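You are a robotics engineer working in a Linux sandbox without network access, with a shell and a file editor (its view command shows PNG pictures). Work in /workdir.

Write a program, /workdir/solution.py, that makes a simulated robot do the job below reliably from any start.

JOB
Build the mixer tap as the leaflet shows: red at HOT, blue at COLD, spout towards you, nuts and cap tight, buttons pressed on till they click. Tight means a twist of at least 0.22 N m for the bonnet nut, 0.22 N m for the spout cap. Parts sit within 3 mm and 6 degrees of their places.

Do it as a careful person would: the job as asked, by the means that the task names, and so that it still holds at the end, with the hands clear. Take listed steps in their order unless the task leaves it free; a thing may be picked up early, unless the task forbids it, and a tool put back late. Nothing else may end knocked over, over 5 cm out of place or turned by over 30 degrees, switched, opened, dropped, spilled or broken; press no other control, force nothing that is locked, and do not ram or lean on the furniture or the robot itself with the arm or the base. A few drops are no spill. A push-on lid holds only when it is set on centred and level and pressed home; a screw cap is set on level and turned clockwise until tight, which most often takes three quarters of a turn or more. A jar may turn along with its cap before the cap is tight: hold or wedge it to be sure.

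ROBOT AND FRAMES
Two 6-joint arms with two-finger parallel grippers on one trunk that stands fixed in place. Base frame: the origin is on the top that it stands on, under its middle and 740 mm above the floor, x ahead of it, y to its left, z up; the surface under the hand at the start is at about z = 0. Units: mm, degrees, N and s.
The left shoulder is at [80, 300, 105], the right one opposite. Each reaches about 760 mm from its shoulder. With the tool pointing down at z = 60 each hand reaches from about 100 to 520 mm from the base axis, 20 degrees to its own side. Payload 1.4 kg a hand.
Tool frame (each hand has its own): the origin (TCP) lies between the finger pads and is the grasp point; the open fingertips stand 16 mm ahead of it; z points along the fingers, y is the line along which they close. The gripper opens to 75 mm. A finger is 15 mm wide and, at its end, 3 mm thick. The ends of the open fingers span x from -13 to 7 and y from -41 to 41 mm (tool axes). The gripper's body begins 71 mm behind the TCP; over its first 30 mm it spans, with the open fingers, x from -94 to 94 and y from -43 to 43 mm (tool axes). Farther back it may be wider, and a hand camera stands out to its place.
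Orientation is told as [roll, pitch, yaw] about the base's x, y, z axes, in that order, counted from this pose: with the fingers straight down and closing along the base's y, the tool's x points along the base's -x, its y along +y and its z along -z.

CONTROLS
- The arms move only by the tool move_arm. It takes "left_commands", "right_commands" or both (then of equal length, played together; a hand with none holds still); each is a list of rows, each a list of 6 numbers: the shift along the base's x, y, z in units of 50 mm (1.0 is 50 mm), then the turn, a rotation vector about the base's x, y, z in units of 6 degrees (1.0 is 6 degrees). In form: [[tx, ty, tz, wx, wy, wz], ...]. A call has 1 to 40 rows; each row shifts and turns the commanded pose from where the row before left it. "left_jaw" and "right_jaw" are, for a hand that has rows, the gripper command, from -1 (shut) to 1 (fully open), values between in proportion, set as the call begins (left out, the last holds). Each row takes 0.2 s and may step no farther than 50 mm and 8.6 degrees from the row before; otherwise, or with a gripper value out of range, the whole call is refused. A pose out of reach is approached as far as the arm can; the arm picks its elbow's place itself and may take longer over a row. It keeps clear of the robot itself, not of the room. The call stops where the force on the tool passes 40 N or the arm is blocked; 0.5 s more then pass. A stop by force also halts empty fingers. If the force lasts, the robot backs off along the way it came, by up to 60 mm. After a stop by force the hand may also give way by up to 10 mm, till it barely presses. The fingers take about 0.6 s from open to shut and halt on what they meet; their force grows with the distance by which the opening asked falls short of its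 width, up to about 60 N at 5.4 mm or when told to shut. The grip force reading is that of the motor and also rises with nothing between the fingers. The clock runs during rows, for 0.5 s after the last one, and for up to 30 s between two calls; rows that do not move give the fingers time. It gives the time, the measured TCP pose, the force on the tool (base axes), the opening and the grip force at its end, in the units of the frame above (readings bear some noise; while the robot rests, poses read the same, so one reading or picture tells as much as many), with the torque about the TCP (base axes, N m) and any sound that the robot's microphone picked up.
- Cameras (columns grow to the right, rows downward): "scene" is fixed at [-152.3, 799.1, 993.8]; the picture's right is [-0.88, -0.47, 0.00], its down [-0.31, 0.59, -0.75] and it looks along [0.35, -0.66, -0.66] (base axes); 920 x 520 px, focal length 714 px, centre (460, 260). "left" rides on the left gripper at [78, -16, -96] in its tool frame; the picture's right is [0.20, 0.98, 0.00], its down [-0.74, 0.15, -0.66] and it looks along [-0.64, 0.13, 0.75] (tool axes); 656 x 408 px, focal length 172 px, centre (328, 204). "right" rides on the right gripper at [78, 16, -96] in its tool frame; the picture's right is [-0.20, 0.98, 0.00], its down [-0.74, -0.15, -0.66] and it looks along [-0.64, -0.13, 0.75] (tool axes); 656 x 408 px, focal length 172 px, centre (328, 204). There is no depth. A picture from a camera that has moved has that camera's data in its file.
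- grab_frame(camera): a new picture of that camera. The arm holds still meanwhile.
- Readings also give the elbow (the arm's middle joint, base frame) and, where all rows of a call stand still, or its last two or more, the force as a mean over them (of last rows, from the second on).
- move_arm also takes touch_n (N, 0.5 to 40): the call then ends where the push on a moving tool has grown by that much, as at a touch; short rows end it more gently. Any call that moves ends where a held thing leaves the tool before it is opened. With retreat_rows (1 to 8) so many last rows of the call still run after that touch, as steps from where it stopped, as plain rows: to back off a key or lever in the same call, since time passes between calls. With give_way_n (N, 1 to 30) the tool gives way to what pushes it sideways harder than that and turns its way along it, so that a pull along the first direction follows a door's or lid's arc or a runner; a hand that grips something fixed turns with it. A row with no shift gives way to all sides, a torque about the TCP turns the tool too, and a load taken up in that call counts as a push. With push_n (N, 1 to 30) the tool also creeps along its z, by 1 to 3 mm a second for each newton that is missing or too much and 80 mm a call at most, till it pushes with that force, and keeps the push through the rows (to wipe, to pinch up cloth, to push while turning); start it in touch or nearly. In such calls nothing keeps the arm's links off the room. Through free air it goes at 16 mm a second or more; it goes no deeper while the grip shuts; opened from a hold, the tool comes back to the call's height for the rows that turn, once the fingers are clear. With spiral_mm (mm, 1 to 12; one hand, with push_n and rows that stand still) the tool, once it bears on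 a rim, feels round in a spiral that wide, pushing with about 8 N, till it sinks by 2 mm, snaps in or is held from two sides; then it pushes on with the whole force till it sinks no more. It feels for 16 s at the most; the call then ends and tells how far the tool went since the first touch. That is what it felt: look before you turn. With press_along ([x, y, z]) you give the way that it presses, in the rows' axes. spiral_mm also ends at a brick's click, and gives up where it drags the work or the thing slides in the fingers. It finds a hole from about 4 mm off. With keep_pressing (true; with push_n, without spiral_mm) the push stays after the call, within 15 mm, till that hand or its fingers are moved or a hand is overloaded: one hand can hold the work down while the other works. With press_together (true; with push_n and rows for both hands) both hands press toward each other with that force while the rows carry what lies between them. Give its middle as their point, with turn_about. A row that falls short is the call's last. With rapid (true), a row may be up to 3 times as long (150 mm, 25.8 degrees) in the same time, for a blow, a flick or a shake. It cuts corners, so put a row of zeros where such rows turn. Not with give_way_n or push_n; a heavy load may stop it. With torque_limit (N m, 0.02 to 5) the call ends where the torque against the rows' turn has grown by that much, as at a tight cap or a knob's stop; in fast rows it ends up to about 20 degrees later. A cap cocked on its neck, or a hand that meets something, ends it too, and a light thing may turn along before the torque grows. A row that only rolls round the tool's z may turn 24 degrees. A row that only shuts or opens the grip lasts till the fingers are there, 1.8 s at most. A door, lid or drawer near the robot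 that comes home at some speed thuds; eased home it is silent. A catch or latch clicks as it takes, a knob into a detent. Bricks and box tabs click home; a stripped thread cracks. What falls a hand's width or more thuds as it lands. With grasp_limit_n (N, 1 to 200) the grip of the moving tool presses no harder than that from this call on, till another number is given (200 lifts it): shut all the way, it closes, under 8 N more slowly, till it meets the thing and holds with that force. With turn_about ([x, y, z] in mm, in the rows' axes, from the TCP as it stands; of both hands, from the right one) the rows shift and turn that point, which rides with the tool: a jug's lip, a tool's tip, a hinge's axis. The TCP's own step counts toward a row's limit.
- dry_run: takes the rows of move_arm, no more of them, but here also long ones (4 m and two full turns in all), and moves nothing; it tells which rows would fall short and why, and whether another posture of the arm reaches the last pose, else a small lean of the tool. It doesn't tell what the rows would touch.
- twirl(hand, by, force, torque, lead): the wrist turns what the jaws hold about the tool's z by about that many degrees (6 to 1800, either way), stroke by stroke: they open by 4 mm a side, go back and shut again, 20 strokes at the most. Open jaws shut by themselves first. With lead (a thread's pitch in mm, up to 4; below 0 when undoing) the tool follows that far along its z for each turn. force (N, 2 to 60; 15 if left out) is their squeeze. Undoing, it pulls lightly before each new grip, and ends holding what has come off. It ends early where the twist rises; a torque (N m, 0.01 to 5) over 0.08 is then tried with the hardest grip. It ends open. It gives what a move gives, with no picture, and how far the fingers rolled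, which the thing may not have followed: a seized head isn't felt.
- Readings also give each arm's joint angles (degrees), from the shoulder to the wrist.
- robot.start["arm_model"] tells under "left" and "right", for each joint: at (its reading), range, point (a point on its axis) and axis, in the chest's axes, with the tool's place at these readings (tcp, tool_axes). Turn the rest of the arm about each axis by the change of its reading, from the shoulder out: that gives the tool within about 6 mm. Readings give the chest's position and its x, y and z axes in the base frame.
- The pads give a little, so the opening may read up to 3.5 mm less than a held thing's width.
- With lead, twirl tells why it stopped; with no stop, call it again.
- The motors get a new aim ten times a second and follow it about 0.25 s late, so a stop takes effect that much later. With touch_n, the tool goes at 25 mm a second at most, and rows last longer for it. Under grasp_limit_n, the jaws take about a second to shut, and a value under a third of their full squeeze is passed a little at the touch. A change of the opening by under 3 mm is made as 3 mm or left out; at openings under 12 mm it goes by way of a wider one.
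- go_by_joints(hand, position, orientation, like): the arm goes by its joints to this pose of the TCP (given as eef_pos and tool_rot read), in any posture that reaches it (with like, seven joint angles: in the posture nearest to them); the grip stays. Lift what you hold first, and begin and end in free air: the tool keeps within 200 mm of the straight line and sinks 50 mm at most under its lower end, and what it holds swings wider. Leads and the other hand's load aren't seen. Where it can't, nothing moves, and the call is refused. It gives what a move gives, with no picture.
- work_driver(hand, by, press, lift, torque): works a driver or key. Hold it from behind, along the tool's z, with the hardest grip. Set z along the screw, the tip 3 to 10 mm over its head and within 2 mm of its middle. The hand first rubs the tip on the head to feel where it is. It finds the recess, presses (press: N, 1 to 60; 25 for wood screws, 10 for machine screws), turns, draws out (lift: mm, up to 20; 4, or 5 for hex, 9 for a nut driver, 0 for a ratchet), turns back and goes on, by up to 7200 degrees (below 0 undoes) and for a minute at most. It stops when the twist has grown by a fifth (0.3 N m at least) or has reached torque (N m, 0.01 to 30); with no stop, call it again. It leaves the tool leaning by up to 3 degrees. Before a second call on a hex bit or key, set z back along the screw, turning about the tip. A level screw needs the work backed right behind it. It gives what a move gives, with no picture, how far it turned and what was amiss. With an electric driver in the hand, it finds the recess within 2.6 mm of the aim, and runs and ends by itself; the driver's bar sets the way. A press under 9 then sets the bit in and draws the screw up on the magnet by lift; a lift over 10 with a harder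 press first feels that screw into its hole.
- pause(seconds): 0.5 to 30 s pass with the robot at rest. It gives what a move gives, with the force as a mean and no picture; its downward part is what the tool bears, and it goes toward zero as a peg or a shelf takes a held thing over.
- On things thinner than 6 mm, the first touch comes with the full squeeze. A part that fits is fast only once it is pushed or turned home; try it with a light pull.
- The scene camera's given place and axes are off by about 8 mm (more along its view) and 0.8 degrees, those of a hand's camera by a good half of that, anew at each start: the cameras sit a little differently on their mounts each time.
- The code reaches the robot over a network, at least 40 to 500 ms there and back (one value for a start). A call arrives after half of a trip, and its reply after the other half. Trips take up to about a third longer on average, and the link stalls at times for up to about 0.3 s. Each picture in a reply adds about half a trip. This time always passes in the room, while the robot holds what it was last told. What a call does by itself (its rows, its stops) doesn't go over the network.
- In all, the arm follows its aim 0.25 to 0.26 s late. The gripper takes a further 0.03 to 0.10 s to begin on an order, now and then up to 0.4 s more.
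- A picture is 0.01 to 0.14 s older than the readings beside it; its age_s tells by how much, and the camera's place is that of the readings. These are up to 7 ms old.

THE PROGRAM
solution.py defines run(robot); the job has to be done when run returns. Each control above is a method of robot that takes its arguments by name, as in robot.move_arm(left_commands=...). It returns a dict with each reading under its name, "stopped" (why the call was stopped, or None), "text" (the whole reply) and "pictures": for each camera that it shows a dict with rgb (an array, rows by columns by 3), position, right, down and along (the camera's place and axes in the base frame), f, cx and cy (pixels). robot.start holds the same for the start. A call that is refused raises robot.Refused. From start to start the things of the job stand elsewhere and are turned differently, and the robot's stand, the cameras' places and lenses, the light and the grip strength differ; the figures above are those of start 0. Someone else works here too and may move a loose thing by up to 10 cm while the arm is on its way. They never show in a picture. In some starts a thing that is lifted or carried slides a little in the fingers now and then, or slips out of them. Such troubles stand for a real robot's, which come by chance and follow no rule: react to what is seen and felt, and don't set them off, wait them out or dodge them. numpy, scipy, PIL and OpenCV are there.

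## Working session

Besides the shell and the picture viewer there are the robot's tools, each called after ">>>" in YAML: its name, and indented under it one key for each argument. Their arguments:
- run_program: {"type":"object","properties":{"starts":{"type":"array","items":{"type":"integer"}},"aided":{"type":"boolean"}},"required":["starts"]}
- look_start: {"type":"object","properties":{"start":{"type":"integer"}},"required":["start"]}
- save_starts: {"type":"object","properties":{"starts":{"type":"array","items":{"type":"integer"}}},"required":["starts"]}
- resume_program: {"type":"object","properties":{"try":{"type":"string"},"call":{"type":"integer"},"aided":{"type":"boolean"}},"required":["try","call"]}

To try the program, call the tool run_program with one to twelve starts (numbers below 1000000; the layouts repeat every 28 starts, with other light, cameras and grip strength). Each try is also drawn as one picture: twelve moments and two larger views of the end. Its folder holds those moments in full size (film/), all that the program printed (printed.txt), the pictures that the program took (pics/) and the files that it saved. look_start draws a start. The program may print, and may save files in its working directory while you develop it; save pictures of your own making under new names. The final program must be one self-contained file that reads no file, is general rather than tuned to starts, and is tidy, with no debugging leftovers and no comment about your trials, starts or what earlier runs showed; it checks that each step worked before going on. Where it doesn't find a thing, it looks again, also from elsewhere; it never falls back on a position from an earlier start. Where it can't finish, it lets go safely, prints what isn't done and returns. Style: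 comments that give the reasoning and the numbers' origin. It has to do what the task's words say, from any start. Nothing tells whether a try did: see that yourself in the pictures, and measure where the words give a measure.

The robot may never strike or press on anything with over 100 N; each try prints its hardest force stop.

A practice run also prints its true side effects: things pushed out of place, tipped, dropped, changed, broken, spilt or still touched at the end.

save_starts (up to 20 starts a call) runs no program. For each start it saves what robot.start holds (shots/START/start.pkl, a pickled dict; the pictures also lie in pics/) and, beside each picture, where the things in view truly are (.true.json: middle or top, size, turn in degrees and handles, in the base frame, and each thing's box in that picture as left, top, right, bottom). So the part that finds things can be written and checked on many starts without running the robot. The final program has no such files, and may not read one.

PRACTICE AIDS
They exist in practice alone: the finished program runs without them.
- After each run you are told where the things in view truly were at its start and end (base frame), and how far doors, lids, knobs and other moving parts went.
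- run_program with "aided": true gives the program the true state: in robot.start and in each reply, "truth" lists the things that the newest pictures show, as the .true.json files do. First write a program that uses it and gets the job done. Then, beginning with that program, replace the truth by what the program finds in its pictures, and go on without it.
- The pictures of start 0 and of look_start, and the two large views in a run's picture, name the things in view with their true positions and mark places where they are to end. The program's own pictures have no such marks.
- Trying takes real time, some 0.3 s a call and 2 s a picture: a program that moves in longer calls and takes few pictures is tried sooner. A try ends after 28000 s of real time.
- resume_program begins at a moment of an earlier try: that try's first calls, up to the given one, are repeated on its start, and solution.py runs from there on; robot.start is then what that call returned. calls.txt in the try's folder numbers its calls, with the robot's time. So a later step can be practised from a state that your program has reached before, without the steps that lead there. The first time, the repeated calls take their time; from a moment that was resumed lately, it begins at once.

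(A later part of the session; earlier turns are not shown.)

```bash
cd /workdir && ls && wc -l src/* && cat hook.py
```

```text
ba.pkl
ba.py
build.py
cam0.pkl
cam2.pkl
cr.py
dev.py
drop.json
ed.py
ex1.py
ex2.py
ex3.py
ex4.py
ex5.py
ex6.py
ex_head.py
feas.py
fit2.py
frc.py
fs.py
full.py
hook.py
kin.py
lg.sh
mem.py
off1.py
off2.py
off3.py
off4.py
off5.py
off6.py
pics
pnp.py
resume.json
runs
shots
slides.py
smoke.py
solution.py
sp1.py
src
src_v1
src_v2
src_v3
src_v4
st.py
start0
t1.py
t10.py
t11.py
t12.py
t13.py
t14.py
t15.py
t16.py
t17.py
t18.py
t19.py
t2.py
t3.py
t4.py
t5.py
t6.py
t7.py
t8.py
t9.py
util.py
v
vis0.py
   124 src/10_base.py
   168 src/20_shapes.py
   124 src/25_parts.py
   427 src/30_vision.py
   275 src/35_find.py
    81 src/40_room.py
   243 src/50_arm.py
   748 src/60_job.py
  2190 total


# ---- development hook (not part of the final program)
import pickle, time as _time, sys as _sys, traceback as _tb, os as _os, json as _json
F_LOG = open("log.txt", "w", buffering=1)
np.set_printoptions(suppress=True, precision=1, linewidth=200, legacy="1.25")
def log(*a): _print(*a, file=F_LOG)
_print = print
def print(*a): log("!!", *a); _print(*a)
DEV = dict(job=None, n=0, calls=0, part=None, t0=_time.time(), start=None)
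_os.makedirs("ov", exist_ok=True)
def _who():
    f = _sys._getframe(2); names = []
    while f and len(names) < 2:
        if f.f_code.co_name not in ("send", "follow", "call", "_w", "go", "<lambda>", "watch", "_f", "confirm", "rise"): names.append(f.f_code.co_name)
        f = f.f_back
    return "/".join(names[::-1])
def _rel(p):
    j = DEV["job"]
    return (p - j.body.p) @ j.body.R if j and j.body.p is not None else p
def _tilt(R): return np.array([R[0, 2], R[1, 2]]) / RAD
_call, _look, _plan, _init, _do, _run, _cand, _survey = Arm.call, Arm.look, Job.plan, Job.__init__, Job.do, run, Search.candidates, Job.survey
def call(self, control, **k):
    DEV["calls"] += 1
    r = _call(self, control, **k)
    extra = [l.split("; the commanded")[0].replace("the force on the tool changed by as much as was asked", "TOUCH") for l in r["text"].split("\n") if not l.startswith(("left_", "right_", "t:", "chest", "right joints", "left joints", "stops so far"))]
    o = {a: (round(b, 2) if isinstance(b, float) else b) for a, b in k.items() if "commands" not in a}
    log(f"  {r['t']:.0f} #{DEV['calls']} {self.name[0]} {_who()} {len(k.get(self.name + '_commands', []))}", o or "", "tcp", _rel(self.p), *([f"yaw {heading(self.R):.0f}"] if control == "twirl" else []), "F", self.force, f"w {self.opening} g {self.finger_force}", *(["foot", _rel(self.load.pose()[0])] if self.load else []), *[e[:330] for e in extra])
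    return r
def look(self):
    DEV["calls"] += 1
    v = _look(self); DEV["n"] += 1; v.number = DEV["n"]; t = self.load or DEV["part"]
    weak = {x.name: round(x.support, 2) for x, m in v.sight.items() if x.support < .4 and len(m) > 20 and np.linalg.norm(x.pose()[0] - v.eye) < 300}
    log(f"  LOOK {DEV['n']} {_who()}", *([t.name, "sup", t.support and round(t.support, 2), "at", _rel(t.pose()[0]), "tilt", _tilt(t.pose()[1]), "hd", round(heading(t.pose()[1]), 1), f"sw {t.swell * t.shape.size:.2f}"] + (["inhand", t.p, round(np.arctan2(t.R[0, 2], -t.R[2, 2]) / RAD, 1)] if t.hand else []) if t is not None and t.p is not None else []), weak or "")
    pickle.dump(dict(rgb=v.rgb, eye=v.eye, axes=v.axes, focal=v.focal, centre=v.centre, q=v.q, tool=(self.p, self.R), opening=v.opening, hand=self.name,
                     things=[(x.name, *x.pose(), x.hand is not None, v.sight.get(x), x.support, x.swell) for x in self.scene.known()]), open(f"ov/{DEV['n']}.pkl", "wb"))
    return v
def plan(self, arm, part, *a, **k):
    r = _plan(self, arm, part, *a, **k); log("  PLAN", arm.name, part.name, part.p, r and np.array(r, float)); return r
def cand(self, shape, z, *a):
    r = _cand(self, shape, z, *a)
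    log("  CAND", [k for k, s in SHAPES.items() if s is shape], z, len(self.views), [(round(float(c[0]), 2), round(float(c[1]), 2), c[2][:2].round().tolist()) for c in r[:3]]); return r
_build = Job.build
def build(self):
    try: return _build(self)
    except Exception: log(_tb.format_exc()); raise
Job.build = build
def init(self, robot):
    _init(self, robot); DEV["job"] = self; DEV["start"] = robot.start
_TK = ("p", "R", "swell", "loose", "firm", "last_place", "sought"); _AK = ("errors", "last_seen", "order", "in_step", "bias", "reply", "q", "read", "wall")
def _save(j, k):
    pickle.dump(dict(start=DEV["start"], cov=j.scene.cov, ground=j.ground, props=[(n, t.p, t.R) for t in j.scene.props for n in [next(a for a, b in PROPS.items() if b is t.shape)]], k=k, calls=DEV["calls"], things=[{a: getattr(t, a) for a in _TK} for t in j.scene.things],
                     arms=[{a: getattr(h, a) for a in _AK} for h in (j.right, j.left)]), open(f"state{k}.pkl", "wb"))
def _restore(robot, path):
    s = pickle.load(open(path, "rb"))
    class R: start = s["start"]
    j = Job(R); j.scene.cov, j.ground = s["cov"], s["ground"]; DEV["calls"] = s["calls"]
    for t, d in zip(j.scene.things, s["things"]): t.__dict__.update(d)
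    j.scene.props = [Thing('prop', PROPS[n], p, R) for n, p, R in s.get('props', [])]
    for h, d in zip((j.right, j.left), s["arms"]): h.__dict__.update(d); h.robot = robot; h.note(h.reply)
    return j, s["k"]
def _steps(j, a, b):
    for name, post, home in LEAFLET[a:b]: j.do(min((p for p in j.parts if p.name == name and p.loose), key=j.covered), post, home)
def do(self, part, post, home):
    k = LEAFLET.index((part.name, post, home)); _save(self, k)
    DEV["part"] = part; log(f"== {part.name} {post} step {k} call {DEV['calls']} real {_time.time() - DEV['t0']:.0f}s"); return _do(self, part, post, home)
_fallen, _travel, _find = Search.fallen, Job.travel, Job.find
def fallen(self, shape, *a):
    t = _time.time(); r = _fallen(self, shape, *a)
    log("  FALLEN", len(self.views), round(float(r[0]), 2), *([r[1], "axis", r[2][:, 2].round(2).tolist(), "hd", round(heading(upright(r[2])))] if r[1] is not None else []), f"{_time.time() - t:.0f}s"); return r
def find(self, part, search, heights, least):
    if least > .5:
        DEV["seeks"] = DEV.get("seeks", 0) + 1; _save(self, f"_seek{DEV['seeks']}"); log("  SEEK", DEV["seeks"], part.name, part.last_place, [v.number for v in search.views])
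        pickle.dump(dict(part=self.parts.index(part), views=[(v.number, np.packbits(v.clear > .5)) for v in search.views]), open(f"seek{DEV['seeks']}.pkl", "wb"))
    return _find(self, part, search, heights, least)
DROP = _json.load(open("/workdir/drop.json")) if _os.path.exists("/workdir/drop.json") else {}
_rng = np.random.default_rng(int(_os.getcwd().split("start")[-1]) if "start" in _os.getcwd() else 0)
def travel(self, arm, p, R, opening=None):
    part = arm.load
    if part and getattr(part, "drops", 0) < 1 and _rng.random() < DROP.get(part.name, DROP.get("all", 0)):
        part.drops = 1; self.park(self.left if arm is self.right else self.right)
        poses = arm.route(p, R, self.obstacles(), opening); k = max(1, int(len(poses) * _rng.uniform(.2, .85)))
        arm.go(poses[:k]); log("  DROP", part.name, part.pose()[0])
        arm.follow(poses[k:k + 2], opening=min(75, arm.gripped + 7))
        arm.load = None; part.lose(); arm.lose_step(); raise Trouble(f"the {part.name} was dropped on purpose")
    return _travel(self, arm, p, R, opening)
Search.fallen, Job.travel, Job.find = fallen, travel, find
_allowed = Arm.allowed
def allowed(self, poses, skip=()):
    real = self.robot
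    class Spy:
        Refused = real.Refused
        def dry_run(s, **k):
            DEV["dry"] = DEV.get("dry", 0) + 1; DEV["calls"] += 1; r = real.dry_run(**k)
            if "every row" not in r["text"]: log("  DRY", DEV["dry"], len(skip), poses[-1][0], r["text"][:260])
            return r
    self.robot = Spy()
    try: return _allowed(self, poses, skip)
    finally: self.robot = real
Arm.allowed = allowed
_sa = Job.spout_angle
def spout_angle(self):
    r = _sa(self); log("  SPOUT", round(r, 1)); return r
Job.spout_angle = spout_angle
Arm.call, Arm.look, Job.plan, Job.__init__, Job.do, Search.candidates = call, look, plan, init, do, cand
def run(robot):
    try:
        if "arm_model" in robot.start and robot.start.get("t", 0) < 1: _run(robot)
        else:
            c = _json.load(open("/workdir/resume.json")); j, k = _restore(robot, f"/workdir/runs/{c['run']}/state{c['k']}.pkl")
            exec(c.get('before', ''), globals(), dict(j=j))
            _steps(j, k, c.get('to', len(LEAFLET)))
            exec(c.get('after', ''), globals(), dict(j=j))
            j.finish() if 'to' not in c else j.park(j.right)
    except Exception: log(_tb.format_exc())
    j = DEV["job"]
    if j.ground is not None: cv2.imwrite("ground.png", np.clip(relief(j.standing(), j.ground) * 2, 0, 255).astype(np.uint8)[::-1, ::-1])
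    log("END", f"real {_time.time() - DEV['t0']:.0f}s", [(t.name, _rel(t.pose()[0])) for t in j.parts if t.p is not None])
```

```bash
cd /workdir && cat src/60_job*
```

```text
# ---------------------------------------------------------------------------- the job

class Kind(NamedTuple):
    """How a kind of part is found, held and mounted; lengths in mm."""
    stands: float    # height of its foot as it is laid out
    width: float     # between the fingers
    tips: float      # height of the fingertips over its foot: low to hold it, high to let it in
    spare: float     # how much higher they may be if something is in the way
    lean: int        # degrees that the hand may lean and still push it home without tilting it
    gates: tuple     # heights of its foot at which it meets a post or a stem
    lowest: float = 0        # and at which the fingers can take it no farther
    headings: tuple = ROUND  # to try in the search


STEM_TOP = 113
KINDS = {  # in the order of the search: large and plain things first
    "base plate": Kind(14, 55, -3, 4.7, 40, (MIDDLE_TOP, SIDE_TOP), 34.5, LONG),
    "deck cover": Kind(0, 58, 4, 6, 40, (MIDDLE_TOP, SIDE_TOP), 0, LONG),
    "spout": Kind(8, 41, 4, 8, 35, (MIDDLE_TOP,), 0, POINTED),
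    "bell cover": Kind(0, 51, 8, 10, 25, (STEM_TOP, 80)),
    "tap knob": Kind(0, 43, 5, 10, 20, (STEM_TOP,)),
    "spout cap": Kind(0, 40, 3, 5, 20, (MIDDLE_TOP,), MIDDLE_TOP - 3),
    "bonnet nut": Kind(0, 39, 2.5, 6, 15, (STEM_TOP, STEM_TOP - 10, SIDE_TOP), SIDE_TOP - 3),
    "bearing ring": Kind(0, 41, 1.5, 3.3, 20, (MIDDLE_TOP,)),
    "hot cartridge": Kind(6, 10, 34, 12, 10, (SIDE_TOP,)),
    "cold cartridge": Kind(6, 10, 34, 12, 10, (SIDE_TOP,)),
    "diverter": Kind(6, 15, 16, 5, 10, (MIDDLE_TOP,), 95),
    "hot button": Kind(0, 20, 2.5, 4, 10, (STEM_TOP,)),
    "cold button": Kind(0, 20, 2.5, 4, 10, (STEM_TOP,)),
    "valve seat": Kind(0, 19, 4.5, 2.3, 10, (SIDE_TOP,), 70.7),
}
REVERSIBLE = ("valve seat", "bearing ring", "diverter")  # their two ends are alike
OVER = turn([0, 180, 0])
# How much higher than usual the fingers hold these to screw them on. A stroke of twirl ends up
# to 3 mm higher or lower; under a nut there is room, under the cap lies a ring that drags the spout.
SCREWED = {"bonnet nut": -4, "spout cap": 2}
THREAD = 2  # mm a turn

# The leaflet's steps: the part, its post and the height of its foot when it is home.
HOT, MIDDLE, COLD = PITCH, 0.0, -PITCH
LEAFLET = [("base plate", MIDDLE, BOARD), ("deck cover", MIDDLE, 35.2),
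           ("valve seat", HOT, 38), ("valve seat", COLD, 38),
           ("hot cartridge", HOT, 47.5), ("cold cartridge", COLD, 47.5),
           ("bonnet nut", HOT, 65.8), ("bonnet nut", COLD, 65.8),
           ("bell cover", HOT, 51), ("bell cover", COLD, 51),
           ("tap knob", HOT, 84.3), ("tap knob", COLD, 84.3),
           ("hot button", HOT, 108.5), ("cold button", COLD, 108.5),
           ("diverter", MIDDLE, 80), ("bearing ring", MIDDLE, 51), ("spout", MIDDLE, 59.3),
           ("bearing ring", MIDDLE, 91.7), ("spout cap", MIDDLE, 99)]

# Places (x, y, z), yaws and leans from which the hands' cameras cover the table, well above
# the tallest post; the last of each is where that hand waits while the other one works.
ROUNDS = {
    "right": [((330, -200, 155), 0, 5), ((330, -90, 155), 45, 8), ((400, -20, 150), 25, 25),
              ((220, -60, 150), 20, 0), ((190, -220, 150), 10, 0), ((210, -370, 150), -20, 0),
              ((340, -370, 150), -15, 5), ((450, -340, 150), -10, 20), ((430, -190, 155), 10, 20),
              ((230, -300, 160), 0, 3)],
    "left": [((540, 200, 120), -20, 35), ((470, 170, 140), -10, 20), ((330, 200, 140), 0, 5), ((300, 60, 140), -50, 10),
             ((200, 190, 140), -10, 0), ((210, 410, 165), 30, 3)],
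}


class Handle(NamedTuple):
    """A stretch of a part that the fingers can close on, in the part's frame."""
    tips: np.ndarray  # the point of its axis that the fingertips reach down to
    axes: np.ndarray  # z is that axis
    width: float
    spare: float


def usual_handle(part):
    kind = KINDS[part.name]
    return Handle(kind.tips * UP, np.eye(3), kind.width, kind.spare)


def handles(part):
    """Where a part can be taken as it lies now, to be put somewhere else."""
    usual = usual_handle(part)
    if part.name == "spout":  # the tube serves to roll it, and if the hub is hemmed in
        tube = [Handle(np.array([x, 0, 10.8 - 0.3 * x]), aligning(UP, np.array([1, 0, -0.3])), 18, 3)
                for x in (-60, -85)]
        return [usual] * int(slant(part.R) < 35) + tube
    if KINDS[part.name].headings == LONG:
        return [usual._replace(tips=usual.tips + (0, y, 0)) for y in (0, 45, -45)]
    if slant(part.R) > 135:
        return [usual._replace(tips=(part.shape.top - min(6, 0.2 * part.shape.top)) * UP, axes=OVER)]
    return [usual]


class Hold(NamedTuple):
    """How the hand sits on a handle: its yaw about the axis and its lean from it, in degrees."""
    handle: Handle
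    yaw: float
    lean: float

    def axes(self):
        return self.handle.axes @ attitude(self.yaw, self.lean)

    def centre(self):
        """The pads' last 5 mm lie on the axis; a fingertip is 14 mm wide."""
        height = 5 * np.cos(self.lean * RAD) + 7 * abs(np.sin(self.lean * RAD))
        return self.handle.tips + height * self.handle.axes[:, 2]


class Plan(NamedTuple):
    cost: float
    take: Hold
    put: Hold
    tilt: float  # degrees by which the part is still tilted when it is let go


class Grasp:
    """The hand round a part that has the pose p, R, opened wider than the part by the gape."""

    def __init__(self, arm, part, p, R, hold, obstacles, gape=10):
        self.hold, self.opening, self.R = hold, min(75, hold.handle.width + gape), R @ hold.axes()
        self.p = p + R @ hold.centre() - 11 * self.R[:, 2]
        self.up = unit(UP - self.R[2, 1] * self.R[:, 1])  # the steepest way out, along the pads
        # The fingertips stay 1 mm above what is under them, the rest 3 degrees off the table.
        cloud = hand_cloud(arm.side, self.opening)
        points = cloud @ self.R.T + self.p
        low = -(points[:, 2] + 0.06 * cloud[:, 2]).min()
        self.lift = max(0, obstacles.lifts(points)[0] + 1.6, low) / self.up[2]
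        self.p = self.p + min(self.lift, 12) * self.up
        self.room = obstacles.clearance(cloud @ self.R.T + self.p)
        along = abs(self.up @ R @ hold.handle.axes[:, 2])
        self.fits = (self.room >= 0 and self.lift * along < hold.handle.spare
                     and self.lift ** 2 * (1 - along ** 2) < 4.7 ** 2)  # the pads still cover the axis
        top = max(part.shape.summit(p, R), (p + R @ hold.centre())[2] + hold.handle.width / 2 * (along < 0.7))
        self.hover = (top + 8 - (self.p + 16 * self.R[:, 2])[2]) / self.up[2]

    def pose(self, up=0.0):
        return self.p + up * self.up, self.R


class Job:
    def __init__(self, robot):
        self.scene = Scene()
        self.right, self.left = (Arm(robot, self.scene, name) for name in ("right", "left"))
        self.body = self.scene.add("body", SHAPES["body"], swell=0)
        self.body.loose = False
        self.parts = [self.scene.add(name, SHAPES[name]) for name, _, _ in LEAFLET]
        self.spout = next(part for part in self.parts if part.name == "spout")
        self.steps = list(LEAFLET)  # those that are still to do
        self.ground = None

    # ------------------------------------------------------------------------ looking round

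    def standing(self, but=None):
        return [thing for thing in self.scene.known() if thing.hand is None and thing is not but]

    def obstacles(self, but=None, apart_from=None):
        return Obstacles(relief(self.standing(but), self.ground, apart_from))

    def around(self, part, handle):
        """What the hand has to keep clear of as it takes a part; at the spout's hub, the tube counts."""
        return self.obstacles(None, part.p) if part is self.spout and not handle.tips[0] else self.obstacles(part)

    def survey(self):
        scene, views = self.scene, []
        for arm in (self.right, self.left):
            arm.go(arm.line(np.r_[arm.p[:2] - (15, 0), 150], attitude(0, 8), 30), rest=0)
            for place, yaw, lean in ROUNDS[arm.name]:
                arm.go(arm.line(np.array(place, float), attitude(yaw, lean), 35), rest=3)
                views.append(arm.look())
                if self.body.p is None:
                    self.find_body(views[-1])
            if self.body.p is None:
                raise Trouble("the tap's body is not to be seen")
        scene.pin(self.body)
        for _ in range(2):  # each part that is found places the cameras better for the rest
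            self.review(views)
            search = Search(scene, views)
            for name in KINDS:
                for part in self.parts:
                    if part.name == name and part.p is None:
                        self.find(part, search)
            scene.props = [Thing("prop", PROPS[part.name], part.p, part.R)
                           for part in self.standing() if part.name in PROPS]
        self.ground, self.right.wall = furniture(search, self.standing() + scene.props)

    def review(self, views):
        """Fits the scene to earlier pictures once more."""
        for view in views:
            self.scene.absorb(view)
        for arm in (self.right, self.left):
            arm.note(arm.reply)

    def find_body(self, view):
        """The red and the blue label tell roughly where the body is; its edges do the rest."""
        headings = [turn(angle * UP) for angle in range(-45, 46, 3)]
        found = Search(self.scene, [view]).by_colour(self.body.shape, 0, headings, 1.0)
        if found and found[0][0] > 0.6:
            self.scene.put(self.body, *found[0][1:], (25, 25, 0, 0, 0, 6))
            self.scene.absorb(view)

    def find(self, part, search):
        """Looks for a part that stands as it was laid out."""
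        kind = KINDS[part.name]
        attitudes = [turn(angle * UP) for angle in kind.headings]
        found = search.candidates(part.shape, kind.stands, attitudes, relief(self.standing()) < kind.stands + 3)
        found = [guess for guess in found if guess[0] > 0.45 and guess[1] > 0.33]
        if found:
            self.scene.put(part, *max(found, key=lambda guess: guess[0] * guess[1] ** 2)[2:], (2, 2, 0.2, 0, 0, 1))

    def seek(self, part):
        """Looks for a part in any pose: round where it was lost, then all over the table."""
        part.sought, views = True, []
        everywhere = [(arm, np.array(place, float), yaw, lean) for arm in (self.right, self.left)
                      for place, yaw, lean in ROUNDS[arm.name]]

        def search(stops, near, within):
            views.extend(filter(None, (self.view_from(*stop) for stop in stops)))
            return Search(self.scene, views).fallen(part.shape, tumbles(KINDS[part.name].headings), near,
                                                    within, relief(self.standing(), self.ground))

        for stops, within in ((self.three_sides(part.last_place, 150), 130), (everywhere, 700)):
            score, p, R = search(stops, part.last_place, within)
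            if 0.3 < score < 0.7:  # clutter scores up to 0.45, a clear view of the part over 0.7
                score, p, R = search(self.three_sides(p + R @ part.shape.cloud.mean(0), 105), p, 50)
            if score > 0.45:
                if part.name in REVERSIBLE and slant(R) > 90:
                    p, R = p + part.shape.top * R[:, 2], R @ OVER
                if abs(R[2, 2]) > 0.99 and p[2] + part.shape.lowest(R) < 3 and part is not self.spout:
                    R = aligning(R[:, 2], np.sign(R[2, 2]) * UP) @ R  # flat on the table
                    self.scene.put(part, np.r_[p[:2], -part.shape.lowest(R)], R, (2, 2, 0.2, 0, 0, 1))
                else:
                    self.scene.put(part, p, R, (1.5, 1.5, 1.5, 4, 4, 4))
                return self.review(views)

    def three_sides(self, near, height):
        """Viewpoints round a place, for the nearer hand."""
        arm = self.right if near[1] < 30 else self.left
        base = arm.chain.points[0] * (1, 1, 0)
        out = (near - base) * (1, 1, 0)
        above = base + np.clip(np.linalg.norm(out) - 20, 170, 460) * unit(out) + height * UP
        return [(arm, above, arm.bearing(near) + yaw, 5) for yaw in (70, 0, -70)]

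    def view_from(self, arm, place, yaw, lean):
        """A picture from a place, or None. If it must, the hand leans farther outwards, or
        keeps higher or nearer to the middle of the table."""
        inwards, obstacles = unit(((300, -150 * arm.side, 0) - place) * (1, 1, 0)), self.obstacles()
        for shift, height, more in product((0, 40, 80), (place[2], 150), (0, 8, 16, 24, 32)):
            p = np.r_[(place + shift * inwards)[:2], height]
            R = turn(-more * turn(arm.bearing(p) * UP)[:, 1]) @ attitude(yaw, lean)
            if arm.reaches(p, R, 1) and obstacles.clearance(hand_cloud(arm.side, 75) @ R.T + p) >= 5:
                try:
                    self.travel(arm, p, R, 75)
                    return arm.look()
                except Trouble as trouble:
                    print(f"Leaving out a viewpoint: {trouble}.")
        return None

    def watch(self, arm):
        """Takes a picture, and gives up the place of any loose part that it should show well but doesn't."""
        view = arm.look()
        gone = [thing for thing, marks in view.sight.items()
                if thing.loose and thing.hand is None and thing.support < 0.27
                and len(marks) > 20 and np.linalg.norm(thing.p - view.eye) < 300 and view.inside(thing.middle(), 50)]
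        for thing in gone:
            thing.lose()
        if gone:
            raise Trouble(f"the {gone[0].name} is not where it was")
        return view

    def confirm(self, arm, part):
        view = self.watch(arm)
        if part is self.spout and not part.loose and part in view.sight:
            self.scene.swing(part, view)
        if (part.support or 0) < 0.35:
            part.lose()
            raise Trouble(f"the {part.name} is not where it should be")

    # ------------------------------------------------------------------------ planning

    @staticmethod
    def best_grasp(arm, part, p, R, holds, obstacles, rise=None):
        """The cost of the best of some holds on a part at p, R, coming from above, and its grasp."""
        options = []
        for hold in holds:
            tool = R @ hold.axes()
            aside = abs(wrapped(heading(tool) - arm.bearing(p + R @ hold.centre())))
            if aside > 112 or tool[2, 2] > -0.45:
                continue
            grasp = Grasp(arm, part, p, R, hold, obstacles)
            failures = sum(np.linalg.norm((p - place)[:2]) < 15 and abs(wrapped(heading(tool) - failed)) < 20
                           for place, failed in part.tried)
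            if grasp.fits:
                cost = 60 / (grasp.room + 1.5) + aside / 20 + 20 * abs(tool[2, 1]) + 2 * grasp.lift + 5 * failures
                options.append((cost, grasp))
        for cost, grasp in sorted(options, key=lambda option: option[0]):
< truncated lines 294-424 >
...rm.send([], rest=4, opening=min(75, arm.gripped + 11.5))
        self.withdraw(arm, part)

    @staticmethod
    def withdraw(arm, part):
        """Draws the open fingers up along their pads till they are clear of a part."""
        up = unit(UP - arm.R[2, 1] * arm.R[:, 1])
        height = max(8, part.shape.summit(part.p, part.R) + 10 - (arm.p + 16 * arm.R[:, 2])[2])
        arm.go(arm.line(arm.p + height / up[2] * up, arm.R, min(10, height / 2.5)))

    def set_down(self, arm, p, R, hold, tilt=0):
        """Leaves the held part at the pose p, R; from a tilt it rocks there by itself."""
        part, held = arm.load, hold._replace(lean=hold.lean + tilt)
        tilted = R @ hold.axes() @ held.axes().T
        rim = part.shape.lowest(R) - part.shape.lowest(tilted)

        def pose(z):
            return self.over(arm, held, p + (rim + z) * UP, tilted)

        self.travel(arm, *pose(12))
        arm.look()
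        arm.settle(*pose(6), within=1.5, tries=2)
        arm.touch(*pose(-2), 6)
        spread = (3, 3, 0.2, 0, 0, 1) if abs(R[2, 2]) > 0.996 else (3, 3, 1, 4, 4, 4)
        self.let_go(arm, np.r_[part.pose()[0][:2], p[2]], R, spread)
        self.confirm(arm, part)

    def move_aside(self, part, shun=None):
        """Moves a part to a clear spot, righting it as far as that goes; tells whether a hand could."""
        for (R, *limits), handle in product(self.rests(part), handles(part)):
            spot = self.relay_spot(part, R, shun)
            if spot is None:
                continue
            plans = [(self.plan(arm, part, handle, spot, R, 15, *limits), arm) for arm in (self.left, self.right)]
            plans = [(plan, arm) for plan, arm in plans if plan]
            if plans:
                plan, arm = min(plans, key=lambda pair: pair[0].cost)
                turned = max(slant(part.R), slant(R)) > 30
                self.take(arm, part, plan.take)
                self.set_down(arm, spot, R, plan.put, plan.tilt)
                if turned:  # it may have rolled, or its ends may have been mistaken for each other
                    part.lose()
                    self.seek(part)
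                if part.p is None:
                    raise Trouble(f"the {part.name} has got away")
                return True
        return False

    def relay(self, part):
        """Moves a part to where the right hand can take it well, or else what hems it in."""
        def apart(other):
            ours, theirs = (thing.shape.cloud[::3] @ thing.R.T + thing.p for thing in (part, other))
            return np.linalg.norm(ours[:, None, :2] - theirs[:, :2], axis=2).min()

        others = sorted((other for other in self.standing(part) if other.loose and apart(other) < 50), key=apart)
        if not (self.move_aside(part) or any(self.move_aside(other, part.p) for other in others)):
            part.lose()  # a new look may show it otherwise
            raise Trouble(f"neither hand can take the {part.name}")

    # ------------------------------------------------------------------------ mounting

    def insert(self, axis, depth, hold):
        """Threads the part in the right hand on to its post and takes it down to a height."""
        arm, part = self.right, self.right.load
        kind, clicks = KINDS[part.name], arm.clicks

        def pose(z):
            return self.over(arm, hold, axis + z * UP, self.body.R)

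        def foot():
            return part.pose()[0] - axis

        def align(z):
            for _ in range(3):
                if np.linalg.norm(foot()[:2]) < 0.5 and foot()[2] < z + 4:
                    break
                arm.settle(*pose(z), within=0.4, tries=2)
                arm.look()

        def arrived(gate, end):
            arm.look()
            return arm.clicks > clicks or foot()[2] < end + min(4, (gate - end) / 2)

        part.tried.append((axis, heading(pose(0)[1])))
        self.travel(arm, *pose(kind.gates[0] + 9))
        arm.look()
        for gate, end in zip(kind.gates, [gate + 4 for gate in kind.gates[1:]] + [depth]):
            # Where something bears the part at the end, aim past it: the arm gives by 3 N a mm.
            beyond = 4 * (end == depth and (depth != kind.lowest or part.name in SCREWED))
            for _ in range(4):
                align(gate + 3)
                arm.touch(*pose(end - beyond), 10)
                if arrived(gate, end):
                    break
                if part.name != "valve seat" or foot()[2] > gate - 1:
                    arm.push(10, 3, spiral_mm=3)
                    if arrived(gate, end):
                        break
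                arm.go(arm.line(*pose(gate + 4), 6))
                arm.look()
            else:
                arm.go(arm.line(*pose(kind.gates[0] + 9), 6))
                raise Trouble(f"the {part.name} does not go down its post")

    def place(self, part, axis, home):
        """Takes a part and leaves it on its post."""
        kind, arm = KINDS[part.name], self.right
        depth = max(home, kind.lowest)

        def direct():
            return self.plan(arm, part, usual_handle(part), axis + depth * UP, self.body.R,
                             kind.gates[0] + 9 - depth, kind.lean)

        plan = direct()
        if not self.spout.loose and self.covered(part) < 90 and (plan is None or plan.cost > 30):
            self.swivel(45 * np.sign((part.p - axis) @ self.body.R[:, 1]), within=6)
            plan = direct()
        for _ in range(4):
            if plan is None:
                self.relay(part)
                plan = direct()
        if plan is None:
            raise Trouble(f"the hand finds no way to mount the {part.name}")
        self.take(arm, part, plan.take)
        self.insert(axis, depth, plan.put)
        rests = part.pose()[0][2] if part.name in SCREWED else home
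        part.loose = False
        self.let_go(arm, axis + rests * UP, self.body.R, (0.5, 0.5, 1.5, 0.7, 0.7, 1.5 * (kind.headings != ROUND)))
        if part.name != "valve seat":  # that drops out of sight; the cartridge's height will tell
            self.confirm(arm, part)

    def stroke(self, part, axis, hold, by, **options):
        """Turns a threaded part with one stroke of the wrist; the hand drifts with each, so it
        is centred first. Tells whether the twist stopped it."""
        arm = self.right
        grasp = Grasp(arm, part, axis + part.p[2] * UP, np.eye(3), hold, self.obstacles(part), 20)
        arm.settle(*grasp.pose(SCREWED[part.name]), within=0.8)
        reply = arm.call("twirl", hand=arm.name, by=by, lead=np.sign(by) * THREAD, **options)
        arm.lose_step()
        if arm.opening < grasp.opening - 8:
            arm.send([], rest=4, opening=grasp.opening)
        return "torque asked" in reply["text"]

    def tighten(self, part, axis, home):
        """Turns until the twist passes 0.35 N m twice running: 0.22 and a margin for the friction."""
        arm, tight = self.right, 0
        part.R = np.eye(3)
        holds = [Hold(usual_handle(part), yaw, 0) for yaw in (60, 30, 45, 75, 90)]
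        best = self.best_grasp(arm, part, part.p, part.R, holds, self.obstacles(part))
        hold = best[1].hold if best else holds[0]
        self.approach(arm, part, hold)
        for _ in range(18):  # the threads take some ten strokes
            tight = (tight + 1) * self.stroke(part, axis, hold, 110, force=25, torque=0.35)
            self.scene.put(part, axis + max(home, part.p[2] - 0.5 * (not tight)) * UP, np.eye(3),
                           (0.5, 0.5, 1, 0.5, 0.5, 0))
            arm.look()
            if tight == 2:
                return self.withdraw(arm, part)
        raise Trouble(f"the {part.name} does not get tight")

    def slacken(self, part, axis):
        part.R, hold = np.eye(3), Hold(usual_handle(part), -50, 0)
        self.approach(self.right, part, hold)
        self.stroke(part, axis, hold, -110, force=60)
        self.withdraw(self.right, part)

    def press(self, part, clicks):
        """Presses a button home with the shut fingertips, harder if it hasn't clicked."""
        arm = self.right
        R = attitude(heading(arm.R), 5)

        def pose(z):
            return part.p + z * UP - 16 * R[:, 2], R

        self.travel(arm, *pose(22))
        arm.send([], rest=5, opening=0, grasp_limit_n=15)
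        for force in (20, 30):
            arm.look()
            arm.settle(*pose(15))
            arm.touch(*pose(7), 4)
            arm.push(force, 8)
            arm.go(arm.line(*pose(24), 5))
            if arm.clicks > clicks:
                break
        else:
            print(f"The {part.name} was pressed with {force} N, but no click was heard.")
        arm.send([], rest=4, opening=50)
        self.confirm(arm, part)

    def over_tube(self, angle, up):
        """The tool's pose over the spout at an angle; at up = 0 the tips are 5 mm under the tube's middle."""
        yaw = heading(self.body.R) + angle
        return self.spout.p + turn(yaw * UP) @ (-110, 0, 58 + up), attitude(yaw)

    def spout_angle(self):
        """Looks along the mounted spout: degrees by which it is turned anticlockwise from the front."""
        self.travel(self.right, *self.over_tube(self.spout_turn(), 27), 40)
        self.confirm(self.right, self.spout)
        return self.spout_turn()

    def spout_turn(self):
        return wrapped(heading(self.spout.R) - heading(self.body.R))

    def swivel(self, goal, within):
        """Turns the mounted spout to an angle, its tube loosely between the fingers."""
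        arm, spout = self.right, self.spout
        for lag in (0.7, 1.5, 2.5, 2.5):  # the fingers' play, and more if the soft arm falls short
            begin = self.spout_angle()
            if abs(begin - goal) < within:
                return
            end = goal + lag * np.sign(goal - begin)
            arm.settle(*self.over_tube(begin, 27), within=2)
            arm.go(arm.line(*self.over_tube(begin, 0), 8))
            arm.send([], rest=5, opening=19.5)
            arm.go([self.over_tube(angle, 0) for angle in np.linspace(begin, end, int(abs(end - begin) / 3) + 3)[1:]])
            arm.settle(*self.over_tube(end, 0))
            spout.R = turn((goal - begin) * UP) @ spout.R
            arm.send([], rest=4, opening=40)
            arm.rise(27)
        raise Trouble("the spout does not turn")

    def clamp_spout(self, cap, axis, home):
        """Tightens the cap. That drags the spout clockwise by 2 to 3 degrees and then locks it,
        so the spout is set off the other way first."""
        ahead = 2.5
        for _ in range(3):
            self.swivel(ahead, within=1.3)
            self.tighten(cap, axis, home)
            angle = self.spout_angle()
            if abs(angle) < 4.3:  # 6 are allowed, and the pictures tell it to one
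                return
            self.slacken(cap, axis)
            ahead = np.clip(ahead - angle / 3, 0, 4)
        self.tighten(cap, axis, home)
        print(f"The spout may be {angle:.0f} degrees off the front.")

    def mount(self, part, post, home):
        axis, clicks = self.body.p + self.body.R @ (0, post, 0), self.right.clicks
        if part.loose and np.linalg.norm(part.p - axis - home * UP) < 2.5 and slant(part.R) < 6:
            part.loose = False  # it was lost from sight, but has found its place
        if part.loose:
            self.place(part, axis, home)
        if "button" in part.name:
            self.press(part, clicks)
        if part.name == "bonnet nut":
            self.tighten(part, axis, home)
        if part.name == "spout cap":
            self.clamp_spout(part, axis, home)
        if abs(part.p[2] - home) > 2.5:
            print(f"The {part.name} sits {part.p[2] - home:.1f} mm too high.")

    def recover(self):
        """Empties both hands after a trouble. A part goes back where it was, unless that is a
        tight holder or it had fallen on to something."""
        for arm in (self.right, self.left):
            if arm.load:
                part, (p, R, hold) = arm.load, arm.taken_from
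                kind = KINDS[part.name]
                if kind.headings == ROUND and (2 < slant(R) < 60 or p[2] + part.shape.lowest(R) > 2):
                    flat = upright(R) if slant(R) < 60 else R
                    spot, holds = self.relay_spot(part, flat), [hold._replace(yaw=yaw) for yaw in YAWS]
                    best = spot is not None and self.best_grasp(arm, part, spot, flat, holds, self.obstacles(), 15)
                    if best:
                        p, R, hold = spot, flat, best[1].hold
                self.set_down(arm, p, R, hold)

    def do(self, part, post, home):
        for _ in range(10):
            try:
                self.recover()
                for other in [part] + self.parts:
                    if other.p is None and (other is part or not other.sought):
                        self.seek(other)
                    if part.p is None:
                        break
                else:
                    return self.mount(part, post, home)
            except Trouble as trouble:
                print(f"Trouble: {trouble}.")
            if part.p is None and part.sought:
                raise Trouble(f"the {part.name} is nowhere to be seen")
        raise Trouble(f"the {part.name} could not be mounted")

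    def covered(self, part):
        """How near a part lies to the line of the mounted spout; less is more in its way."""
        hub = self.body.p
        return np.inf if part.p is None else distance(part.p[None], hub, hub + self.body.R @ (-160, 0, 0))

    def build(self):
        self.survey()
        while self.steps:
            name, post, home = self.steps[0]
            # Of two like parts, the one that the spout would cover goes first.
            self.do(min((part for part in self.parts if part.name == name and part.loose), key=self.covered), post, home)
            self.steps.pop(0)

    def lower(self, arm):
        """Leaves a part on whatever is under it, if it could not be set down properly."""
        if arm.load:
            arm.touch(arm.p * (1, 1, 0), arm.R, 5)
            arm.load = None
            arm.send([], rest=4, opening=min(75, arm.opening + 12))
            arm.rise(40)

    def finish(self):
        """Empties the hands and takes them clear, as far as that goes."""
        for action in (self.recover, partial(self.lower, self.right), partial(self.lower, self.left),
                       partial(self.park, self.right), partial(self.park, self.left)):
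            try:
                action()
            except Trouble as trouble:
                print(f"Trouble: {trouble}.")


def run(robot):
    job = Job(robot)
    try:
        job.build()
    except Exception as trouble:  # whatever it is, the hands still have to let go
        print(f"Giving up: {trouble}.")
    job.finish()
    if job.steps:
        print("Not done:", ", ".join(name for name, _, _ in job.steps) + ".")
    else:
        print("The tap is built.")
```

```bash
cd /workdir && sed -n 290,430p src/60_job.py
```

```text
            if grasp.fits:
                cost = 60 / (grasp.room + 1.5) + aside / 20 + 20 * abs(tool[2, 1]) + 2 * grasp.lift + 5 * failures
                options.append((cost, grasp))
        for cost, grasp in sorted(options, key=lambda option: option[0]):
            poses = [grasp.pose(rise or grasp.hover), grasp.pose()]
            if all(arm.reaches(*pose, 3, grasp.opening) for pose in poses) and arm.may_visit(poses):
                return cost, grasp
        return None

    def plan(self, arm, part, handle, p, R, rise, most, slack=0):
        """The cheapest way for a hand that leans at most so far from a handle's axis to take a
        part and set it down at the pose p, R, coming from so many mm above. The part may stay
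        tilted by the slack."""
        here, there, best = self.around(part, handle), self.obstacles(part, p if p[2] > BOARD - 1 else None), None
        choices = {ROUND: [(YAWS, YAWS)],
                   LONG: [([by], [by + end]) for by in (90, -90) for end in (0, 180)],
                   POINTED: [([by], [by]) for by in (YAWS if handle.tips[0] else range(-40, 41, 10))]}
        slopes = np.array([slant(axes @ handle.axes) for axes in (part.R, R)])

        def effort(lean):
            """The nearer to straight down the hand points, the better."""
            return np.abs(abs(lean) - slopes).sum() / 4

        for lean in sorted(range(-most, most + 1, 5), key=effort):
            if best and best.cost < effort(lean) + 7:
                break
            tilt = np.clip(lean - np.sign(lean) * slopes[1], -slack, slack)
            for takes, puts in choices[KINDS[part.name].headings]:
                take = self.best_grasp(arm, part, part.p, part.R, [Hold(handle, yaw, lean) for yaw in takes], here)
                if take:
                    held = handle._replace(spare=min(handle.spare, max(4.7, take[1].lift + 1)))
                    put = self.best_grasp(arm, part, p, R, [Hold(held, yaw, lean - tilt) for yaw in puts], there, rise)
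                    if put and (best is None or take[0] + put[0] + effort(lean) < best.cost):
                        best = Plan(take[0] + put[0] + effort(lean), take[1].hold, put[1].hold, tilt)
        return best

    def relay_spot(self, part, R, shun=None):
        """A clear spot on the table between the two arms for a part with the axes R, or None."""
        free = (relief(self.standing(part), self.ground) == 0).astype(np.uint8)
        room = np.minimum(cv2.distanceTransform(free, cv2.DIST_L2, 5) * CELL, 35)
        cloud = part.shape.cloud @ R.T
        footprint = np.zeros((201, 201), np.uint8)
        cv2.fillConvexPoly(footprint, cv2.convexHull((cloud[:, 1::-1] / CELL + 100.5).astype(np.int32)), 1)
        room = cv2.erode(room, footprint)
        merit = room - 0.2 * np.linalg.norm(GRID + cloud[:, :2].mean(0) - (240, 0), axis=2) - 999 * (room < 5)
        if shun is not None:
            merit -= 999 * (np.linalg.norm(GRID - shun[:2], axis=2) < 110)
        if merit.max() > -999:
            return np.r_[GRID[np.unravel_index(merit.argmax(), merit.shape)], -part.shape.lowest(R)]
        return None

    def rests(self, part):
        """The attitudes to leave a part in, the best first, each with the limits for plan().

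        The hand rights a toppled part by leaning one way as it takes it and the other way as it
        sets it down. That turns it by a right angle at most and works only for some ways of lying,
        so it may be laid such a way first."""
        if part is self.spout:  # off its cradle it stands on its nozzle, 11 degrees nose down
            return [(turn(way * UP) @ turn([0, -11, 0]), 110, 0) for way in (0, 40, -40, 80, -80)]
        if KINDS[part.name].headings == LONG:
            return [(turn(way * UP) @ upright(part.R), 45, 0) for way in (0, 30, -30, 60, -60, 90)]
        if slant(part.R) < 30:
            return [(upright(part.R), 55, 0)]
        tipping = np.arctan2(part.shape.cloud[:, 0].max(), part.shape.top / 2) / RAD
        lying = [aligning(UP, turn(way * UP)[:, 0]) for way in (240, 0, 120, 45, 60, 180, 300)]
        if slant(part.R) > 135:
            return [(R, 60, 0.45 * (90 - tipping)) for R in lying] + [(OVER, 55, 0)]
        return [(upright(part.R), 75, 0.45 * tipping)] + [(R, 120, 0) for R in lying]

    # ------------------------------------------------------------------------ taking

    def travel(self, arm, p, R, opening=None):
        self.park(self.left if arm is self.right else self.right)
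        arm.go(arm.route(p, R, self.obstacles(), opening), opening=opening)

    def park(self, arm):
        place, yaw, lean = ROUNDS[arm.name][-1]
        if np.linalg.norm(arm.p - place) > 25:
            arm.go(arm.route(np.array(place, float), attitude(yaw, lean), self.obstacles()))

    def approach(self, arm, part, hold):
        """Brings the open fingers down round a part, steering by the pictures."""
        around = self.around(part, hold.handle)

        def grasp():
            return Grasp(arm, part, part.p, part.R, hold, around, gape)

        for gape in (22, 16, 10):
            if grasp().fits and grasp().room >= 5:
                break
        part.tried.append((part.p, heading(grasp().R)))
        top = grasp().hover
        self.travel(arm, *grasp().pose(top), grasp().opening)
        self.confirm(arm, part)
        arm.settle(*grasp().pose(top), within=gape / 4 - 1, tries=2)
        arm.go(arm.line(*grasp().pose(2.5), 10))
        self.confirm(arm, part)
        arm.settle(*grasp().pose(), within=0.8)

    def take(self, arm, part, hold):
        self.approach(arm, part, hold)
        opening, handle = arm.opening, hold.handle
        arm.send([], rest=5, opening=0, grasp_limit_n=200 if part is self.spout or handle.tips[1] else 40)
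        if abs(arm.opening + 1.5 - handle.width) > 4:  # the pads give by about 1.5 mm
            arm.send([], rest=4, opening=opening)
            part.lose()
            raise Trouble(f"the fingers did not close on the {part.name}")
        # The pads centre the handle and square it to themselves.
        centre, R = (part.p + part.R @ hold.centre() - arm.p) @ arm.R, arm.R.T @ part.R
        axis = R @ handle.axes[:, 2]
        R = aligning(axis, axis * (1, 0, 1)) @ R
        if KINDS[part.name].headings == LONG:
            R = aligning(R[:, 0], np.array([0, np.sign(R[1, 0]), 0])) @ R
        arm.load, arm.gripped, arm.taken_from = part, arm.opening, (part.p, part.R, hold)
        self.scene.hand_over(part, centre * (1, 0, 1) - R @ hold.centre(), R, arm)
        arm.rise(15, rest=1)
        arm.look()
        part.firm = max(part.support or 0, 0.5)

    @staticmethod
    def over(arm, hold, p, R):
        """The tool's pose that brings the part it holds to the pose p, R."""
        part, tool = arm.load, R @ hold.axes()
        tool = aligning(tool @ part.R[:, 2], R[:, 2]) @ tool
        if KINDS[part.name].headings != ROUND:
            off = heading((tool @ part.R).T @ R)
            tool = turn(wrapped(2 * off) / 2 * R[:, 2]) @ tool
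        return p - tool @ part.p, tool

    def let_go(self, arm, p, R, spread):
        """Opens the fingers and takes them off the part, which comes to rest at p with the slant of R."""
        part, arm.load = arm.load, None
        held = part.pose()[1]
        self.scene.put(part, p, aligning(held[:, 2], R[:, 2]) @ held, spread)
        arm.send([], rest=4, opening=min(75, arm.gripped + 11.5))
        self.withdraw(arm, part)

    @staticmethod
    def withdraw(arm, part):
        """Draws the open fingers up along their pads till they are clear of a part."""
        up = unit(UP - arm.R[2, 1] * arm.R[:, 1])
```

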